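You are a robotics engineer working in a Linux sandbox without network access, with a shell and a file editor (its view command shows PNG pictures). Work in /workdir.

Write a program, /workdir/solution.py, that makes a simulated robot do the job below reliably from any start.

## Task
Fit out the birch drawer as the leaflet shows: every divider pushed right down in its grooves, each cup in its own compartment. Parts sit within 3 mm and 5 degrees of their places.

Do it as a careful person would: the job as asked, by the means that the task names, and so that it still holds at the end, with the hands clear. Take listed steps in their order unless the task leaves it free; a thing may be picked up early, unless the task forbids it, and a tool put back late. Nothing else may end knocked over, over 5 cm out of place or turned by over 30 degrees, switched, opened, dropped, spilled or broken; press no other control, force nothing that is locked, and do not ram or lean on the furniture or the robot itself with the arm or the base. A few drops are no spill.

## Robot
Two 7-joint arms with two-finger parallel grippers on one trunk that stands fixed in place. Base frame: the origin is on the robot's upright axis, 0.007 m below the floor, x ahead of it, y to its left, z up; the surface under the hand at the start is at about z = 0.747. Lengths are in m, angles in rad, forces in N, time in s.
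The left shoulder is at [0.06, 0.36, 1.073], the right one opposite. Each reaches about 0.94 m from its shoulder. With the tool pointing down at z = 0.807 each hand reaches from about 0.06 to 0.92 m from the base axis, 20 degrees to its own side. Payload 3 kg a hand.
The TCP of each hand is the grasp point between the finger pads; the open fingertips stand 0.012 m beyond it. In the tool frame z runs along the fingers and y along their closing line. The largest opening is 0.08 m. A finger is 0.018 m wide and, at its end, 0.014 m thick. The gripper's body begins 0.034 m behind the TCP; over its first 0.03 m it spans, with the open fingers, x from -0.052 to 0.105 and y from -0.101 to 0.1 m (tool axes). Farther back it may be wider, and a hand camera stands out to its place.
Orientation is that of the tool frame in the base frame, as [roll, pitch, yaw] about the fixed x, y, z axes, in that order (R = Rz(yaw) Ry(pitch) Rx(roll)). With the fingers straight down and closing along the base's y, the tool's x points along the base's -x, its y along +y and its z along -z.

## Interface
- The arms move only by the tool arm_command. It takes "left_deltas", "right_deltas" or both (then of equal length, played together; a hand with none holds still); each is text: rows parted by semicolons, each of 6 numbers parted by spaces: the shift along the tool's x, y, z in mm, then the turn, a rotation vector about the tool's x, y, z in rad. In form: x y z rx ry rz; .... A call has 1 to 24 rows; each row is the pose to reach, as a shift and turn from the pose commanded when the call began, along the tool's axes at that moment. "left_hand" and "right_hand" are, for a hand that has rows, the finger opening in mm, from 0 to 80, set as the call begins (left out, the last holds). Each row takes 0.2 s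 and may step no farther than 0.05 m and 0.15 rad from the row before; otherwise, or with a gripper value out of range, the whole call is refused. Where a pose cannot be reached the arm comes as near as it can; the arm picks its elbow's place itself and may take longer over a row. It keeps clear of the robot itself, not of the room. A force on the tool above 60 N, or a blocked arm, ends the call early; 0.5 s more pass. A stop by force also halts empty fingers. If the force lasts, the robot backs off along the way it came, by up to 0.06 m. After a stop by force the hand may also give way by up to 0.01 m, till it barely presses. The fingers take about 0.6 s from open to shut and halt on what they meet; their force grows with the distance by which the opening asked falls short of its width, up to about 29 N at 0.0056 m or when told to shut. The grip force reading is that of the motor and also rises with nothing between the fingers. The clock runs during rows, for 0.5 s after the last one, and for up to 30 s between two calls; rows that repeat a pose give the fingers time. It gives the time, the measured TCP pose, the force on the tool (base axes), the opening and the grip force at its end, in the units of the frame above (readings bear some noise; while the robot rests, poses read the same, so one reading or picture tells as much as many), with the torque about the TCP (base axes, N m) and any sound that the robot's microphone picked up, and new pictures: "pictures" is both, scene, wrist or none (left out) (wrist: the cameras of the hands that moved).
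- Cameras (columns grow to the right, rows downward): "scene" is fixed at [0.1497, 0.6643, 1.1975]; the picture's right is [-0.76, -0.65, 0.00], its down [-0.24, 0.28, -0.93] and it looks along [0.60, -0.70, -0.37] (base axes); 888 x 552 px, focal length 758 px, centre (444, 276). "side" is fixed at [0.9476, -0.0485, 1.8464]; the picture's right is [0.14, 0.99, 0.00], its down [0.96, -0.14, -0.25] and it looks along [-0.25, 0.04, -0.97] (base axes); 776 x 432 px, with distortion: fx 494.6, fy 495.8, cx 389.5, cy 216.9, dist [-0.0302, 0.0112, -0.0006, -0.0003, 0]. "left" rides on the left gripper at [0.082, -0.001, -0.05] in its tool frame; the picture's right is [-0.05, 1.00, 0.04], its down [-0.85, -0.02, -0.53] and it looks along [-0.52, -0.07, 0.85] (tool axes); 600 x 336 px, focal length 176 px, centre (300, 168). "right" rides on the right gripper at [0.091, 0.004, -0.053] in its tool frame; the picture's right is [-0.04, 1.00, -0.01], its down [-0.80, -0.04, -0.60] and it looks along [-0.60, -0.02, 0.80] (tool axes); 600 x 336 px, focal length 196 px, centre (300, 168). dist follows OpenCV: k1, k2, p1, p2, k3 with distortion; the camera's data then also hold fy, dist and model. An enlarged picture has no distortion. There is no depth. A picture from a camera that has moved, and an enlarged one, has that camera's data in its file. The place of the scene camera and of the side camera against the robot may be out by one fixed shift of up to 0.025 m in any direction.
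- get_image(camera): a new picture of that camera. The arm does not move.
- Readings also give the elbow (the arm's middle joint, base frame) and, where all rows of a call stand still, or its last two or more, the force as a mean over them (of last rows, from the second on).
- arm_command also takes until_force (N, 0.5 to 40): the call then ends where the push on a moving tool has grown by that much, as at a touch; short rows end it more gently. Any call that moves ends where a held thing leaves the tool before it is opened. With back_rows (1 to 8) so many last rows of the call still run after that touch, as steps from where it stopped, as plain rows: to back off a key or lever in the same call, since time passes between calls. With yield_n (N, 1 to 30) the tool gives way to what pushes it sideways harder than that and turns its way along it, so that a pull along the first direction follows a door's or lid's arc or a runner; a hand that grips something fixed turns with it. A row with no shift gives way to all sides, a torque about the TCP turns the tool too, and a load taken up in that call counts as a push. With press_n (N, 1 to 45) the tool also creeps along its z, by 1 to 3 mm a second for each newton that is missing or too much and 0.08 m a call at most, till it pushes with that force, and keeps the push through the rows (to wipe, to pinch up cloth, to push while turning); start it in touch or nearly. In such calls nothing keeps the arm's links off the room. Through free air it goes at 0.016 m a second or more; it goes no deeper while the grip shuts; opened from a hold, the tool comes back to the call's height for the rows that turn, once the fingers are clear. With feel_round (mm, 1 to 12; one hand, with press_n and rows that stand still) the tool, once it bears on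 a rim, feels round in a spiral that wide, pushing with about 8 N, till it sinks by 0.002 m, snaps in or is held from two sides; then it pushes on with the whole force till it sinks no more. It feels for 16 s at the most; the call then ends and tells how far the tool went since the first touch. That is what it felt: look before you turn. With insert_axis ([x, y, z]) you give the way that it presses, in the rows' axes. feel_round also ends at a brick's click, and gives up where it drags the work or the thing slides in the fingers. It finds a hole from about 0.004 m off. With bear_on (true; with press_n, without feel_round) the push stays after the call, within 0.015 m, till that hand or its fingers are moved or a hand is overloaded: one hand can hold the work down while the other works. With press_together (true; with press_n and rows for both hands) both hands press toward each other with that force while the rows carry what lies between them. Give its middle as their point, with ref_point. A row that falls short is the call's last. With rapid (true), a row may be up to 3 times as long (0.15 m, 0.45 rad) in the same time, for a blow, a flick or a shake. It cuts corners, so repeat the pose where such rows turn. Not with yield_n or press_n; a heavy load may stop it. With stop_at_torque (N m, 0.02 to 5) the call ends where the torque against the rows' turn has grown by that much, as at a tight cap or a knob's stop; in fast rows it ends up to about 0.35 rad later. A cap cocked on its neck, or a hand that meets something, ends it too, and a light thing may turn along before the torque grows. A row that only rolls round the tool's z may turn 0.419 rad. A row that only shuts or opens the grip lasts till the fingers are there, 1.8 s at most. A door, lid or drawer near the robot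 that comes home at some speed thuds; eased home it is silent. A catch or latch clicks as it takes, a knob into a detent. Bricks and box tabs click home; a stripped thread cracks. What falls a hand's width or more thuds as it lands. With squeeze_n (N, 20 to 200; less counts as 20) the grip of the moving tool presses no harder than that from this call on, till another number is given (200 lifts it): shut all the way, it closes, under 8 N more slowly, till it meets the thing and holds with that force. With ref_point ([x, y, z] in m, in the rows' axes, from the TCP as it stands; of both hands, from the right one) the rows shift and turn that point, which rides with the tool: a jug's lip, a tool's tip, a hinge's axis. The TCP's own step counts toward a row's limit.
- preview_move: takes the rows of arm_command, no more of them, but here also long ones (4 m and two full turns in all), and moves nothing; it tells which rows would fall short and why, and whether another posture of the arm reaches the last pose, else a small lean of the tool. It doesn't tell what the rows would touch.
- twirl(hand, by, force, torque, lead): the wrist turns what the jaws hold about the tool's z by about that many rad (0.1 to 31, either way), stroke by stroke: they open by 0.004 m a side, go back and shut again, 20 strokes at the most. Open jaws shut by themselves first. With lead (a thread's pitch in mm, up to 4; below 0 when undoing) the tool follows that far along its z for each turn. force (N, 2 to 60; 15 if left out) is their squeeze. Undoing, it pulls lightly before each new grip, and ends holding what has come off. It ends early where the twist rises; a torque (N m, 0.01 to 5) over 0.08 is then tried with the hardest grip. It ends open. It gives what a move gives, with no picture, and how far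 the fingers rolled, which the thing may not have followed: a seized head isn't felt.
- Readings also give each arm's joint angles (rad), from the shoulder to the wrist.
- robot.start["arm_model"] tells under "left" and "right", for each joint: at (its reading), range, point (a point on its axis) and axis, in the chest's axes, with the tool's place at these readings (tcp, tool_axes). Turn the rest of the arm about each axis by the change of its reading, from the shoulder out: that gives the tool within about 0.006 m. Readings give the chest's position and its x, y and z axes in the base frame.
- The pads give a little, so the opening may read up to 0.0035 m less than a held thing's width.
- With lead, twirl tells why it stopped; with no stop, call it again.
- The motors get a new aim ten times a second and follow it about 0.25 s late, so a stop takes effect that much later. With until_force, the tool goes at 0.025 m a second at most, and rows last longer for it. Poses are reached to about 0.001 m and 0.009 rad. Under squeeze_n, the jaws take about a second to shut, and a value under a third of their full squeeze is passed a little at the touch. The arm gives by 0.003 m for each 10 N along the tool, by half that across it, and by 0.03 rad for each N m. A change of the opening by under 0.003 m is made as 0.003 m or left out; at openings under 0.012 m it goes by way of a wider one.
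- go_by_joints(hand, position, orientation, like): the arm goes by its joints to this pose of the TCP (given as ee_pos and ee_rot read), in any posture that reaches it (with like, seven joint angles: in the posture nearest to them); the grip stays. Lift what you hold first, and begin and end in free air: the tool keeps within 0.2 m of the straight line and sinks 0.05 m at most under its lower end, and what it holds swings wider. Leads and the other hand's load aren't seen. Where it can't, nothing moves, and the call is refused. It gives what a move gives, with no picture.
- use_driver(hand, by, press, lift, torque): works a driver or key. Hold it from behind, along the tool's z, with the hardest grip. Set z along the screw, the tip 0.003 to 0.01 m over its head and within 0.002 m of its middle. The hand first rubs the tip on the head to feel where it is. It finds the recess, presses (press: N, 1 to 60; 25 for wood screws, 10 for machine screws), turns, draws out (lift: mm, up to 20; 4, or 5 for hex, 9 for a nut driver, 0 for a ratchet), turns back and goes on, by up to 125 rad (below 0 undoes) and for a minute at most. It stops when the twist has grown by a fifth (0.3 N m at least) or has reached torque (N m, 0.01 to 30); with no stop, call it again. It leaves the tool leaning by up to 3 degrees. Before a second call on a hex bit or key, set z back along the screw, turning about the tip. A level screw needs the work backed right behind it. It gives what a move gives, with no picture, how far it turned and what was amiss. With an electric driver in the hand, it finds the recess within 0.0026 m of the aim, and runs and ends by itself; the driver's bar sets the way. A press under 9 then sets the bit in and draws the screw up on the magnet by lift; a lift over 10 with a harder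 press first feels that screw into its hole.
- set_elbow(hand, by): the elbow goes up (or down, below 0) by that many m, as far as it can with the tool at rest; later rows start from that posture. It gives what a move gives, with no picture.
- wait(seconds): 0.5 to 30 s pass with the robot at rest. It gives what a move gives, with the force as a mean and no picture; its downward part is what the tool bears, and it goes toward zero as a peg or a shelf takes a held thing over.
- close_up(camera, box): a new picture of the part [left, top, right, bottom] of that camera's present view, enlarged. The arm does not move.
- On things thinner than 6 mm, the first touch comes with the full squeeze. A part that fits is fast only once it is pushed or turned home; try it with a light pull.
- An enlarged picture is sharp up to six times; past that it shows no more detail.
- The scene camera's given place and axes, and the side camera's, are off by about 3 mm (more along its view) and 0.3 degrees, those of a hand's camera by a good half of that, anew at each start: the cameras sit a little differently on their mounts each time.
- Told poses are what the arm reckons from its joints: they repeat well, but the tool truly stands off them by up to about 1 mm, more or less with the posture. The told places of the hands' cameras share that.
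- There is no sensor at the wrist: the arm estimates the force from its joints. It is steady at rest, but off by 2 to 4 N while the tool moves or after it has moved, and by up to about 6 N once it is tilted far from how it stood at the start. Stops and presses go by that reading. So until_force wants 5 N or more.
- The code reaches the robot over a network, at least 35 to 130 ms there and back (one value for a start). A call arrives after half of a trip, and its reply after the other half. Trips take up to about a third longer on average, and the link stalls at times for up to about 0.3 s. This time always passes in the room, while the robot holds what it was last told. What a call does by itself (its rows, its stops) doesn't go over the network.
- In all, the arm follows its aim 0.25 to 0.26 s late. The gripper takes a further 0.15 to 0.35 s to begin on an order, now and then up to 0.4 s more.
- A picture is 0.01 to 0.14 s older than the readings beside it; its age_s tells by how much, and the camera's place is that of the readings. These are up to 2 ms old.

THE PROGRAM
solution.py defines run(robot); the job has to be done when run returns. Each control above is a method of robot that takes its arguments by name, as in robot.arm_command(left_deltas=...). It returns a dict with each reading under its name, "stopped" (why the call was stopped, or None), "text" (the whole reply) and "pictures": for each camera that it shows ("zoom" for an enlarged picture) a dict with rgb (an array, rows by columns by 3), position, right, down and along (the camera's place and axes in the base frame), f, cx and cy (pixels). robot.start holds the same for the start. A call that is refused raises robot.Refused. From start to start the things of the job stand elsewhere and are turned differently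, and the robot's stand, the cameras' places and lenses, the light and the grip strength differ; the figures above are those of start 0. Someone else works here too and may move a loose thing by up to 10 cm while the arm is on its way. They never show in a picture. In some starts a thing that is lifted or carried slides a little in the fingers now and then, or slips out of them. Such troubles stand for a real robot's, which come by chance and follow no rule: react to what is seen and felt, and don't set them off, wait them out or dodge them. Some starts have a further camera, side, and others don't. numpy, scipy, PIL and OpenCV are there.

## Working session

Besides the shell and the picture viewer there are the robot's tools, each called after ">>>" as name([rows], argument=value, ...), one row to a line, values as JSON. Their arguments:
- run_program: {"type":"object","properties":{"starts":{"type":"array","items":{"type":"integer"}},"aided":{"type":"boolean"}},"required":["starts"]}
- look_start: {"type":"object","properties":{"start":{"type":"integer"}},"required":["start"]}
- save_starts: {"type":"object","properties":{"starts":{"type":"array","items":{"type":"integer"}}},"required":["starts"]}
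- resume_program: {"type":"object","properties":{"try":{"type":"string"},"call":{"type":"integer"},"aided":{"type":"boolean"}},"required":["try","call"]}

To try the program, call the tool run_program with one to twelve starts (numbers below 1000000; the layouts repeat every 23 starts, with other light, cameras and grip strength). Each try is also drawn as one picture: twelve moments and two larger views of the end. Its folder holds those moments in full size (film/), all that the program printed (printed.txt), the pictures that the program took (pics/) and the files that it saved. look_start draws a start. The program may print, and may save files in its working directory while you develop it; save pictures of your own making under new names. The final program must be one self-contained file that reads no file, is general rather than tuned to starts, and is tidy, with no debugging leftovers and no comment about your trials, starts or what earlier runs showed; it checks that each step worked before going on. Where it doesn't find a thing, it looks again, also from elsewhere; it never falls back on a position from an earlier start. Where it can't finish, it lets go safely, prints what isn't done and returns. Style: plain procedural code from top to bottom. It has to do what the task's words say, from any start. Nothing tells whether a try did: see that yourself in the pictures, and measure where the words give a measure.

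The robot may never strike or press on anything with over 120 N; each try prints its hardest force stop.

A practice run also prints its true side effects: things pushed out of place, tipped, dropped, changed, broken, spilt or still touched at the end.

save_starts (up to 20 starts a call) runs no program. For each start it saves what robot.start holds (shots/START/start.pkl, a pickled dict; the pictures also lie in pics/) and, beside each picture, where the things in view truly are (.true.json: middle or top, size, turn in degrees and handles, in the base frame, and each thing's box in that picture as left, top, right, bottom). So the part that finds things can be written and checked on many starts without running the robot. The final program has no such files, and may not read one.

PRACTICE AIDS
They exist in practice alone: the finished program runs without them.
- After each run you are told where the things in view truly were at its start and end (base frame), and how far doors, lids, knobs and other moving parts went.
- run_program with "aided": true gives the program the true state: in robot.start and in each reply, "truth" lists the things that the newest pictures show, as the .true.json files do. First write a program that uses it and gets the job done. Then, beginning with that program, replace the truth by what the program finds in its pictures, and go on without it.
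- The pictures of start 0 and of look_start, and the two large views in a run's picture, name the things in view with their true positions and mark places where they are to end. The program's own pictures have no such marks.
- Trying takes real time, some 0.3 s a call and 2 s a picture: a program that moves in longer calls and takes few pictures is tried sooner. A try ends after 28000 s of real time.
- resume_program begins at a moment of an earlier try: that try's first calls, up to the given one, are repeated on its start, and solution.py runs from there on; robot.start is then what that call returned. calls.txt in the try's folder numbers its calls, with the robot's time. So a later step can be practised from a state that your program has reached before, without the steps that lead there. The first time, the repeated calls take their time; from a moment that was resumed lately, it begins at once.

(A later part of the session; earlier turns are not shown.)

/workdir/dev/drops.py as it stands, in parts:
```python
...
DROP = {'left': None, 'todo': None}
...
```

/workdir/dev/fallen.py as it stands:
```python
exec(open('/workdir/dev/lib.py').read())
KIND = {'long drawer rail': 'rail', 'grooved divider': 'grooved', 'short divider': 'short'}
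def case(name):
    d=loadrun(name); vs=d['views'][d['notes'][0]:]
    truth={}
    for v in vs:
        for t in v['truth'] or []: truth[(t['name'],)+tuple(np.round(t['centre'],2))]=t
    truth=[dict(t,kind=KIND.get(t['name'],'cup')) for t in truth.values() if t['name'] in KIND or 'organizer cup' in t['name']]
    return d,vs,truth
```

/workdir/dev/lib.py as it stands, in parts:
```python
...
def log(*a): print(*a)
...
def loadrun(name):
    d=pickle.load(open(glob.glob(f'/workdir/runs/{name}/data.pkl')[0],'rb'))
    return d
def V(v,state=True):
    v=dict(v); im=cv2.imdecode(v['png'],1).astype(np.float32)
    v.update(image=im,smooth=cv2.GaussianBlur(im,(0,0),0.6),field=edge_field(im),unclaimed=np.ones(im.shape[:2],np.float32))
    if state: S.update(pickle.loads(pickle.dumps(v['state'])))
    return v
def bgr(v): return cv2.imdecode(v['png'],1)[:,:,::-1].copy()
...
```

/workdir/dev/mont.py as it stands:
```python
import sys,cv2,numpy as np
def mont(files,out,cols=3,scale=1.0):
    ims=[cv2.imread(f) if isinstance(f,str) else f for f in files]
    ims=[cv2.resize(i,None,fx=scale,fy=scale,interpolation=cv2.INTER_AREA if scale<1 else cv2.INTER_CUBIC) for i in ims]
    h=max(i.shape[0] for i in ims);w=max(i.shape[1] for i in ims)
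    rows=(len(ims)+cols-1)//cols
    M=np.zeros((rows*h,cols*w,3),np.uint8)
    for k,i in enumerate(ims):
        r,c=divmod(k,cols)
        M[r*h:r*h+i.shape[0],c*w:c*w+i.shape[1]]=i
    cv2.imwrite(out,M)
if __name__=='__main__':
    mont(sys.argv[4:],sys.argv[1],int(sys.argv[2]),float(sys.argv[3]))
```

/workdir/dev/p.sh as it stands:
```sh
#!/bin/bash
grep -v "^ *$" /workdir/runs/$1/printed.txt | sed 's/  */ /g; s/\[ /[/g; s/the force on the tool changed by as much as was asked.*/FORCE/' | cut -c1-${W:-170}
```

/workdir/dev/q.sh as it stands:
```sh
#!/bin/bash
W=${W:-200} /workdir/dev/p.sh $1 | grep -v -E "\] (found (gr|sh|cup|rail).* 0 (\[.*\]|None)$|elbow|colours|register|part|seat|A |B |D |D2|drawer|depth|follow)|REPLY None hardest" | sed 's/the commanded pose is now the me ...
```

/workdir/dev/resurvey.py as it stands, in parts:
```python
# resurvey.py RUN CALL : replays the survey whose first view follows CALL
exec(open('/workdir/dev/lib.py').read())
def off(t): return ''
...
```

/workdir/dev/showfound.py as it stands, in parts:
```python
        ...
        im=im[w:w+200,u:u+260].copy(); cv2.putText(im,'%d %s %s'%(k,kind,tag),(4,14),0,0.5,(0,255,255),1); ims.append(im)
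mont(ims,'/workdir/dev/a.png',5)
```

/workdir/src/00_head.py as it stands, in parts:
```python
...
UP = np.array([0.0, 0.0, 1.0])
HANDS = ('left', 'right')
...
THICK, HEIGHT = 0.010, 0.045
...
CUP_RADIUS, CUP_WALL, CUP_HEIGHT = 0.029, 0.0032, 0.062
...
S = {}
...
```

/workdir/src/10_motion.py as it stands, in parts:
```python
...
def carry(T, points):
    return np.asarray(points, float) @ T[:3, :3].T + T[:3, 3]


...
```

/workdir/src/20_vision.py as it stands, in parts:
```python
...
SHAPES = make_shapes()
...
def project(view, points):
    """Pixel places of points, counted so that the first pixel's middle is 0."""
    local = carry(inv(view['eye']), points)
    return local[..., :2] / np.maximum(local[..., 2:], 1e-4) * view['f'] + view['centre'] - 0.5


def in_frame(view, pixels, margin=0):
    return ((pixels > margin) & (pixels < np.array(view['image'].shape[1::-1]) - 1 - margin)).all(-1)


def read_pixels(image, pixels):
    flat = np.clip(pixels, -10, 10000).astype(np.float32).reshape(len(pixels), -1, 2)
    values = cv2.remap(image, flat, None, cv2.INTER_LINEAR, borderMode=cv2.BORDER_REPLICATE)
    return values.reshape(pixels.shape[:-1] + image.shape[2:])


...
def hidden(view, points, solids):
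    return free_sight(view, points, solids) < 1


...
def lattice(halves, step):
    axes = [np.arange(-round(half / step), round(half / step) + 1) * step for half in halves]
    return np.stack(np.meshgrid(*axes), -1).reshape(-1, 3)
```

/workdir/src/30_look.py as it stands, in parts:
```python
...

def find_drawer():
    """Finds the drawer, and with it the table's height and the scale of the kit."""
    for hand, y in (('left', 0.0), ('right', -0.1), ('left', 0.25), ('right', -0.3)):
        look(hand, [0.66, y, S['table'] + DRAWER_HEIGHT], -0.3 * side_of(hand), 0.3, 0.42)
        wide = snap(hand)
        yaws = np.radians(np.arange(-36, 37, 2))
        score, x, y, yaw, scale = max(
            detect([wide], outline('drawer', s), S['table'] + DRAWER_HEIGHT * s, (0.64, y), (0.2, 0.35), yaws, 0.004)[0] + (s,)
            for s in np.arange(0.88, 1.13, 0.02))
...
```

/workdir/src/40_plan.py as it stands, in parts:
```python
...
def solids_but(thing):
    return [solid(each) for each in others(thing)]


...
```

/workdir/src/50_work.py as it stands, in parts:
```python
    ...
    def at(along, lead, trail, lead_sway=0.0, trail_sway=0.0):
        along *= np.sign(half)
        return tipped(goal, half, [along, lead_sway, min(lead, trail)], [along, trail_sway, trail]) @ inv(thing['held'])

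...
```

```bash
cd /workdir; W=230 dev/q.sh 042_start142 | grep -v -E "relocate|shut 0.0[01]|pushed|proud" | tail -60
```

```text
[728] REPLY stopped in row 2 (right hand): FORCE
back divider: the hand met something; looking again.
[729] SETBACK [('short divider', [0.565, -0.458, 0.759], -103.0, 90)]
[762] found short 0.47 [586.39 -462.78 758.28] -103 90 [-8.39 -16.22]
[762] short relay right cost 6.4 span 45 [-11.99 4. 22.49] pitch -0.00 roll 0.20
[767] REPLY stopped in row 2 (right hand): FORCE
back divider: the hand met something; looking again.
[768] SETBACK [('short divider', [0.565, -0.458, 0.759], -103.0, 90)]
[801] found short 0.46 [586.39 -462.97 758.26] -103 90 [-8.39 -16.03]
[801] short relay right cost 6.7 span 45 [-21.99 12.84 22.49] pitch 0.10 roll 0.00
[808] shut 0.044 30.7
[809] pass [0.52 -0.08 0.95] [-0.97 -0.26 0. ] [-0.19 0.69 0.7 ] [-0.02 0. 0.03] pitch 0.50
[819] untwist right [-1.93 0.3 2.05 2.44 0.65 0.94 -3.64] [1.54 -0.87 -1.39 2.47 -0.1 0.79 -3.09] [0.8 -0.18 -0.53 -0.54 4.99 -2.52]
[829] REPLY stopped in row 4 (left hand): FORCE
[829] down [0.04 0.5 -1.13 2.13 3. -2.81]
[831] back divider direct right cost 0.2 span 10 [0. 0. 34.98] pitch -0.00 roll 0.00
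[857] back divider direct right cost 0.3 span 10 [0. 0. 34.98] pitch -0.00 roll 0.00
[882] cross divider direct right cost 0.5 span 10 [0. 0. 34.98] pitch -0.00 roll 0.00
[904] cross divider direct right cost 0.5 span 10 [0. 0. 34.98] pitch -0.00 roll 0.00
[926] cross divider direct right cost 0.5 span 10 [0. 0. 34.98] pitch -0.00 roll 0.00
[948] cross divider direct right cost 0.6 span 10 [0. 0. 34.98] pitch -0.00 roll 0.00
[970] white cup direct right cost 0.6 span 4 [-27.39 0. 59.97] pitch -0.00 roll 0.00
[978] DROP cup [0.81 -0.54 0.89]
[980] REPLY None heard: thud
white cup: the arm could not go on; looking again.
[983] SETBACK [('birch drawer', [0.669, -0.219, 0.768], -95.0, 0), ('white organizer cup', [0.866, -0.383, 0.766], -122.0, 89)]
[1055] found cup 0.43 [838.57 -367.26 763.22] 60 90 [27.43 -15.74]
[1055] white cup relay right cost 3.7 span 58 [-1.5 2.6 29.98] pitch -1.54 roll 0.00
[1061] shut 0.0557 31.3
[1066] down [-0.21 -0.64 0.76 2.29 3.35 -0.11]
[1068] white cup relay right cost 2.0 span 58 [-0.56 2.08 51.07] pitch -0.80 roll 0.00
[1072] shut 0.0557 30.6
[1077] down [-0.61 0.2 -0.4 1.44 -1. -2.09]
[1079] white cup direct right cost 0.0 span 4 [-19.37 19.37 59.97] pitch -0.00 roll 0.00
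[1084] REPLY stopped in row 2 (right hand): FORCE
white cup: the hand met something; looking again.
[1085] SETBACK []
[1119] white cup direct right cost 0.1 span 4 [-26.45 7.09 59.97] pitch -0.00 roll 0.00
[1124] REPLY stopped in row 2 (right hand): FORCE
white cup: the hand met something; looking again.
[1125] SETBACK [('birch drawer', [0.669, -0.219, 0.768], -95.0, 0), ('white organizer cup', [0.46, 0.082, 0.769], 63.0, 180)]
[1158] white cup direct right cost 0.1 span 4 [-7.09 26.45 59.97] pitch -0.00 roll 0.00
[1162] REPLY stopped in row 2 (right hand): FORCE
white cup: the hand met something; looking again.
[1163] SETBACK [('birch drawer', [0.669, -0.219, 0.768], -95.0, 0), ('white organizer cup', [0.46, 0.083, 0.769], 63.0, 180)]
[1195] white cup direct right cost 0.1 span 4 [-26.45 -7.09 59.97] pitch -0.00 roll 0.00
[1200] REPLY stopped in row 2 (right hand): FORCE
white cup: the hand met something; looking again.
[1201] SETBACK [('birch drawer', [0.669, -0.219, 0.768], -95.0, 0), ('white organizer cup', [0.461, 0.083, 0.769], 63.0, 180)]
[1234] white cup direct right cost 0.1 span 4 [7.09 26.45 59.97] pitch -0.00 roll 0.00
[1238] REPLY stopped in row 2 (right hand): FORCE
white cup: the hand met something; looking again.
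[1239] SETBACK [('birch drawer', [0.669, -0.219, 0.768], -95.0, 0), ('white organizer cup', [0.461, 0.084, 0.769], 63.0, 180)]
[1273] white cup direct right cost 0.2 span 4 [23.72 13.69 59.97] pitch 0.00 roll 0.00
[1278] REPLY stopped in row 2 (right hand): FORCE
white cup: the hand met something; looking again.
[1279] SETBACK []
[1313] white cup direct right cost 0.3 span 4 [13.69 23.72 59.97] pitch 0.00 roll 0.00
[1319] REPLY stopped in row 2 (right hand): FORCE
[1319] STUCK the white cup could not be fitted
```

```bash
cd /workdir; cat > /tmp/t.py <<'P'
exec(open('/workdir/dev/lib.py').read())
ims=[]
for r in sorted(glob.glob('/workdir/runs/03[56]_*'),key=lambda r:int(r.split('start')[1])):
    d=loadrun(r.split('/')[-1]); v=[v for v in d['views'] if v['by']=='find_drawer'][0]
    im=bgr(v); cv2.putText(im,r[-3:],(4,16),0,0.6,(0,255,255),2); ims.append(cv2.resize(im,None,fx=0.8,fy=0.8,interpolation=cv2.INTER_AREA))
mont(ims,'/workdir/dev/a.png',3)
P
python3 /tmp/t.py; ls runs | tr '\n' ' '; cat dev/rec.py
```

```text
002_start0 003_start0 003_start1 003_start10 003_start11 003_start2 003_start3 003_start4 003_start5 003_start6 003_start7 003_start8 003_start9 004_start0 005_start0 006_start23 007_start24 007_start25 007_start27 007_start29 007_start30 007_start31 007_start32 007_start34 008_start0 008_start2 008_start8 009_start0 010_start0 011_start0 012_start23 012_start24 012_start25 012_start26 012_start27 012_start29 012_start34 014_start24 015_start24 016_start47 016_start49 016_start57 017_start49 018_start69 018_start70 018_start71 018_start72 018_start73 018_start74 018_start75 018_start76 018_start77 018_start78 018_start79 018_start80 019_start100 019_start102 019_start103 019_start73 019_start75 019_start92 019_start93 019_start94 019_start95 019_start96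 019_start97 019_start99 020_start75 021_start75 022_start75 023_start75 024_start75 025_start75 026_start75 027_start75 028_start92 029_start92 030_start93 031_start93 032_start75 033_start103 034_start115 034_start116 034_start117 034_start118 034_start119 034_start120 035_start115 035_start116 036_start117 036_start118 036_start119 036_start120 036_start121 036_start122 036_start123 036_start124 036_start125 036_start126 037_start126 038_start49 039_start78 040_start97 041_start123 042_start138 042_start139 042_start140 042_start141 042_start142 042_start149 exec(open('/workdir/dev/fallen.py').read())
def off(t): return ''
LOG=[]
def log(*a): LOG.append(a)
def centre(kind,T): return carry(T,[0,0,(CUP_HEIGHT if kind=='cup' else HEIGHT)/2*S['scale']])
def match(kind,T,truth):
    c=[t for t in truth if t['kind']==kind]
    if not c: return None,99
    t=min(c,key=lambda t:norm(centre(kind,T)-t['centre'])); return t,norm(centre(kind,T)-t['centre'])*1000
def getcase(k):
    if k<90: return case('018_start%d'%k)
    d=loadrun('019_start%d'%k); vs=[v for v in d['views'] if v['by']=='look_down' and v['call']>322][:30]
    tr={(t['name'],)+tuple(np.round(t['centre'],2)):dict(t,kind=KIND.get(t['name'],'cup')) for v in vs for t in v['truth'] or [] if t['name'] in KIND or 'organizer cup' in t['name']}
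    return d,vs,list(tr.values())
if __name__=='__main__':
  for k in map(int,sys.argv[1:]):
    d,vs,truth=getcase(k); views=[V(v) for v in vs]; S['things']=fitted(); LOG.clear(); t0=time.time()
    follow_drawer(views[:13])
    for th in others(None): claim(views,th)
    for kind in COUNT:
        if missing(kind): adopt(views[:13],kind,standing_poses(views[:13],kind),0.33)
    new=[t for t in S['things'] if 'place' not in t]; sc=[a[2] for a in LOG if a[0]=='   found']
    print(k,'standing',' '.join('%s%s%s'%(t['kind'][0],s[1:],'' if match(t['kind'],t['T'],truth)[1]<3.5 else '(!%.0f)'%match(t['kind'],t['T'],truth)[1]) for t,s in zip(new,sc)),'%.0fs'%(time.time()-t0),flush=True)
    for kind in COUNT:
        if not missing(kind): continue
        t0=time.time(); poses=standing_poses(views,kind)+fallen_poses(views,kind); n=len(S['things']); LOG.clear(); want=missing(kind)
        bad=max([evidence(views,kind,T) for T in poses if match(kind,T,truth)[1]>25]+[0])
        adopt(views,kind,poses,0.15)
        out=[]
        for th,a in zip(S['things'][n:],LOG):
            t,e=match(kind,th['T'],truth); out.append('ev %s err %.1f tilt %s/%s'%(a[2],e,a[5],t and t['tilt']))
        print('    ',kind,want,out,'false %.2f'%bad,'%.0fs'%(time.time()-t0),flush=True)
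    pickle.dump({k:v for k,v in S.items()},open('/workdir/dev/found%d.pkl'%k,'wb'))
```

View /workdir/dev/a.png

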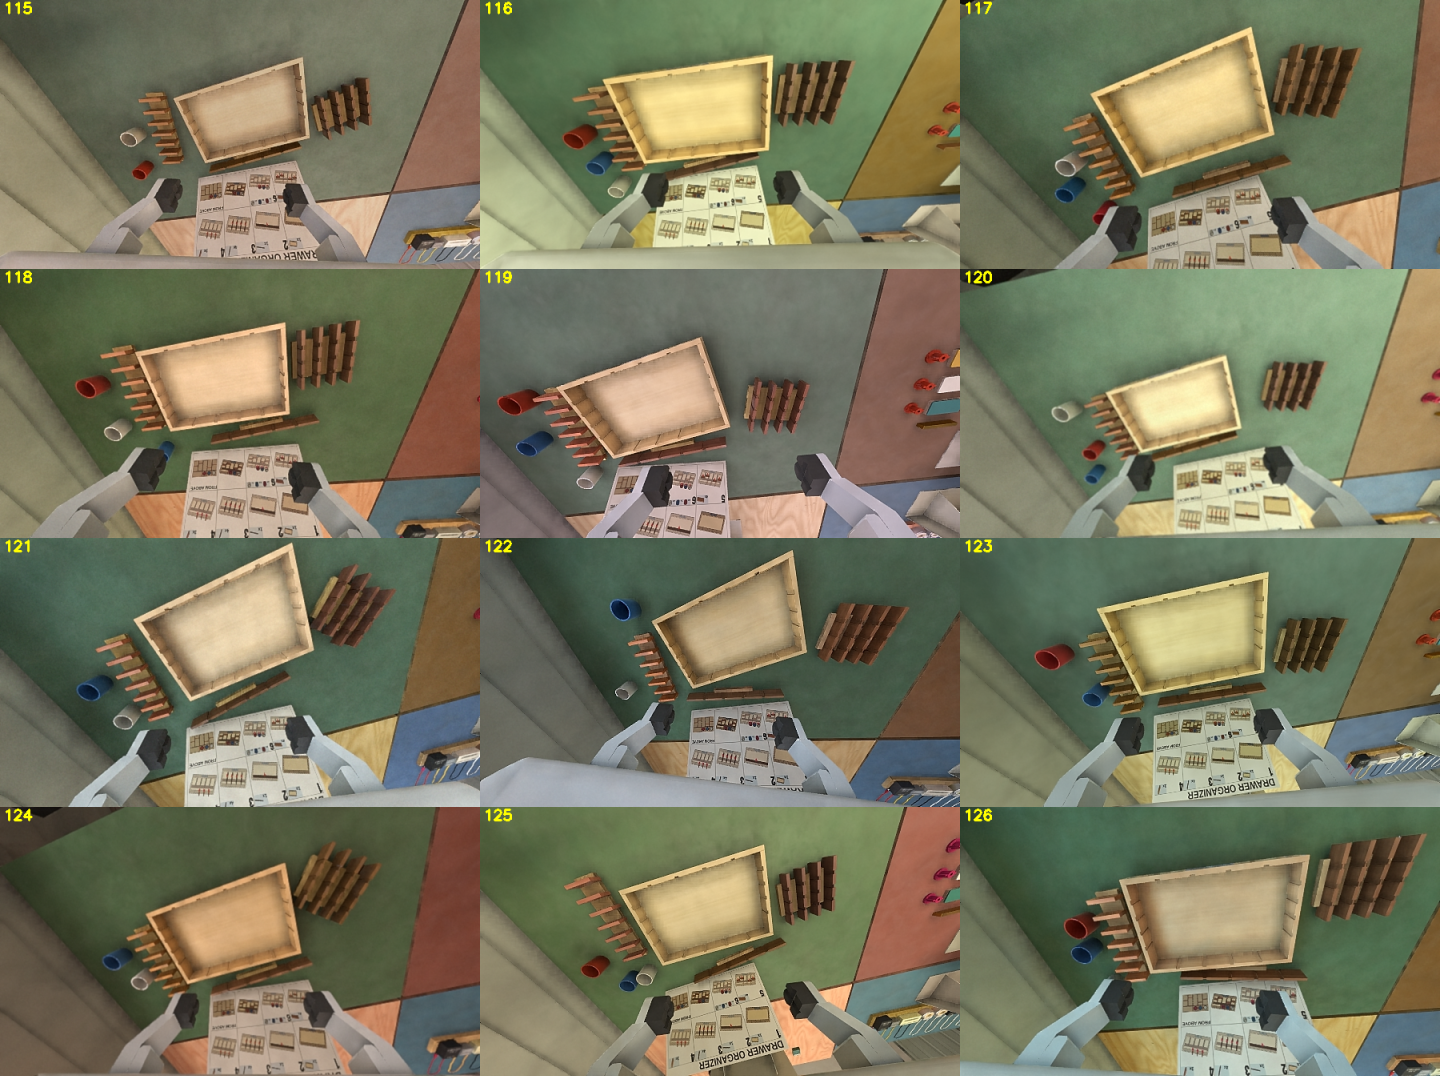

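```bash
cd /workdir; cat > dev/cases.py <<'P'
# the surveys that followed a drop: (run, first views+things, later views, state, truth)
exec(open('/workdir/dev/lib.py').read())
import re
KIND = {'long drawer rail': 'rail', 'grooved divider': 'grooved', 'short divider': 'short'}
def off(t): return ''
def centre(kind,T): return carry(T,[0,0,(CUP_HEIGHT if kind=='cup' else HEIGHT)/2*S['scale']])
def drops(run):
    return [(int(a),b) for a,b in re.findall(r'\[(\d+)\] DROP (\w+)',open('/workdir/runs/%s/printed.txt'%run).read())]
def survey_after(d,call):
    vs=d['views']; i=[k for k,v in enumerate(vs) if v['call']>call and v['by']=='look_down'][0]; j=i
    while j<len(vs) and vs[j]['by']=='look_down' and j-i<30: j+=1
    return vs[i-1],vs[i:j],vs[min(j,len(vs)-1)]
def truth_of(vs):
    tr={(t['name'],)+tuple(np.round(t['centre'],2)):dict(t,kind=KIND.get(t['name'],'cup')) for v in vs for t in v['truth'] or [] if t['name'] in KIND or 'organizer cup' in t['name']}
    return list(tr.values())
P
cat > /tmp/t.py <<'P'
exec(open('/workdir/dev/cases.py').read())
for k in (138,139,140,141,142,149):
    run='042_start%d'%k; d=loadrun(run); print(k,[(c,kind,len(survey_after(d,c)[1])) for c,kind in drops(run)])
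    _,vs,after=survey_after(d,0); views=[V(v) for v in vs]; V(after)
    pts=carry(S['drawer']['T'],lattice([0.08,0.15,0],0.01)+UP*0.007)
    for v in views[:13]:
        px=project(v,pts); ok=in_frame(v,px)&~hidden(v,pts,solids_but(None))
        if ok.sum()>30: c=np.log(np.median(read_pixels(v['image'],px)[ok],0)); print('   ',v['hand'][0],np.round([c[0]-c[1],c[2]-c[1],c[1]],2),end='')
    print()
P
python3 /tmp/t.py
```

```text
138 [(43, 'rail', 30), (182, 'grooved', 30), (552, 'short', 30)]
    l [ 0.18 -0.21  4.97]    l [ 0.18 -0.2   5.18]    l [ 0.19 -0.21  4.9 ]    l [ 0.18 -0.2   5.1 ]    l [ 0.19 -0.2   5.07]    r [ 0.21 -0.2   5.1 ]    r [ 0.21 -0.2   5.  ]    r [ 0.22 -0.21  5.  ]    r [ 0.22 -0.21  5.05]
139 [(59, 'rail', 30), (226, 'grooved', 30), (646, 'short', 30)]
    l [ 0.15 -0.4   5.35]    l [ 0.15 -0.39  5.33]    l [ 0.15 -0.39  5.33]    l [ 0.11 -0.39  5.43]    r [ 0.07 -0.35  5.41]    r [ 0.07 -0.35  5.33]    r [ 0.07 -0.37  5.3 ]    r [ 0.07 -0.37  5.33]
140 [(44, 'rail', 30), (431, 'grooved', 30)]
    l [ 0.14 -0.24  5.11]    l [ 0.14 -0.25  5.16]    l [ 0.15 -0.27  5.04]    l [ 0.14 -0.25  5.13]    l [ 0.14 -0.25  5.13]    r [ 0.17 -0.27  5.1 ]    r [ 0.16 -0.28  5.14]    r [ 0.17 -0.3   5.13]    r [ 0.16 -0.29  5.14]
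141 [(83, 'rail', 30)]
    l [ 0.02 -0.09  5.2 ]    l [ 0.01 -0.09  5.26]    l [ 0.01 -0.08  5.16]    l [ 0.   -0.08  5.33]    r [ 0.12 -0.14  5.35]    r [ 0.12 -0.14  5.31]    r [ 0.13 -0.15  5.2 ]    r [ 0.13 -0.15  5.24]
142 [(50, 'rail', 30), (200, 'grooved', 30), (527, 'short', 30), (978, 'cup', 30)]
    r [ 0.15 -0.48  5.06]    r [ 0.15 -0.47  5.14]    l [ 0.15 -0.47  5.11]    l [ 0.15 -0.47  5.17]    r [ 0.15 -0.47  5.09]    r [ 0.14 -0.46  5.17]    r [ 0.14 -0.46  5.22]    r [ 0.15 -0.48  5.17]
149 [(57, 'rail', 30), (466, 'grooved', 30), (842, 'short', 30)]
    l [ 0.14 -0.3   5.18]    l [ 0.14 -0.3   5.18]    l [ 0.14 -0.31  5.15]    l [ 0.14 -0.3   5.12]    r [ 0.21 -0.36  5.11]    r [ 0.2  -0.35  5.12]    r [ 0.21 -0.38  5.24]    r [ 0.21 -0.37  5.19]
```

```bash
cd /workdir; cat > dev/col.py <<'P'
exec(open('/workdir/dev/cases.py').read())
from scipy.ndimage import gaussian_filter
def skin(kind, count=240):
    hull = ConvexHull(SHAPES[kind]['hull'][:, 0] * S['scale'])
    corners = hull.points[hull.simplices]
    areas = np.cumsum(norm(np.cross(*np.diff(corners, axis=1).swapaxes(0, 1)), axis=1))
    pick = np.searchsorted(areas, (np.arange(count) + 0.5) / count * areas[-1])
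    return (np.random.default_rng(0).dirichlet([1, 1, 1], count)[..., None] * corners[pick]).sum(1), hull.equations[pick, :3]
def hues(view):
    logs = np.log(cv2.GaussianBlur(view['image'], (0, 0), 1) + 1) - S['tint'][view['hand']]
    return np.clip(logs @ np.array([[25, 0, 1], [-25, -25, 1], [0, 25, 1]]) + [30, 30, 9], 0, [79, 79, 11]).astype(np.int16)
def learn(views):
    S['tint']={}
    pts=carry(S['drawer']['T'],lattice([0.08,0.15,0],0.01)+UP*0.007)
    for hand in HANDS:
        S['tint'][hand]=np.log(np.median(np.concatenate([read_pixels(v['image'],project(v,pts))[in_frame(v,project(v,pts))] for v in views if v['hand']==hand]),0))
    H=[hues(v) for v in views]
    def hist(x):
        h=np.zeros((80,80,12)); np.add.at(h,tuple(x.T),1/len(x)); return gaussian_filter(h,[0.8,0.8,1.0])
    every=hist(np.concatenate([h[::3,::3].reshape(-1,3) for h in H]))
    S['paint']={}
    for name in {t['name'] for t in S['things']}:
        xs=[]
        for t in S['things']:
            if t['name']==name:
                p=carry(t['T'],skin(t['kind'])[0]); p=p[p[:,2]>S['table']+0.022]
                for v,h in zip(views,H):
                    px=project(v,p); ok=in_frame(v,px); ok[ok]=~hidden(v,p[ok],solids_but(None)); u,w=np.rint(px[ok]).astype(int).T; xs.append(h[w,u])
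        xs=np.concatenate(xs); r=hist(xs)/(every+1e-6); S['paint'][name]=np.minimum(r/np.percentile(r[tuple(xs.T)],30),1)
if __name__=='__main__':
    ims=[]
    for k,call,idx,name in ((141,83,2,'rail'),(140,431,1,'grooved'),(139,646,7,'short'),(149,842,7,'short'),(142,978,9,'white cup'),(138,552,7,'short')):
        d=loadrun('042_start%d'%k); _,vs,after=survey_after(d,0); views=[V(v) for v in vs]; V(after); learn(views)
        v=V(survey_after(d,call)[1][idx],False); p=S['paint'][name][tuple(hues(v).transpose(2,0,1))]
        ims+=[bgr(v),np.dstack([(p*255).astype(np.uint8)]*3)]
    mont([cv2.resize(i,None,fx=0.66,fy=0.66,interpolation=cv2.INTER_AREA) for i in ims],'/workdir/dev/a.png',4)
P
python3 dev/col.py
```

```text
(no output)
```

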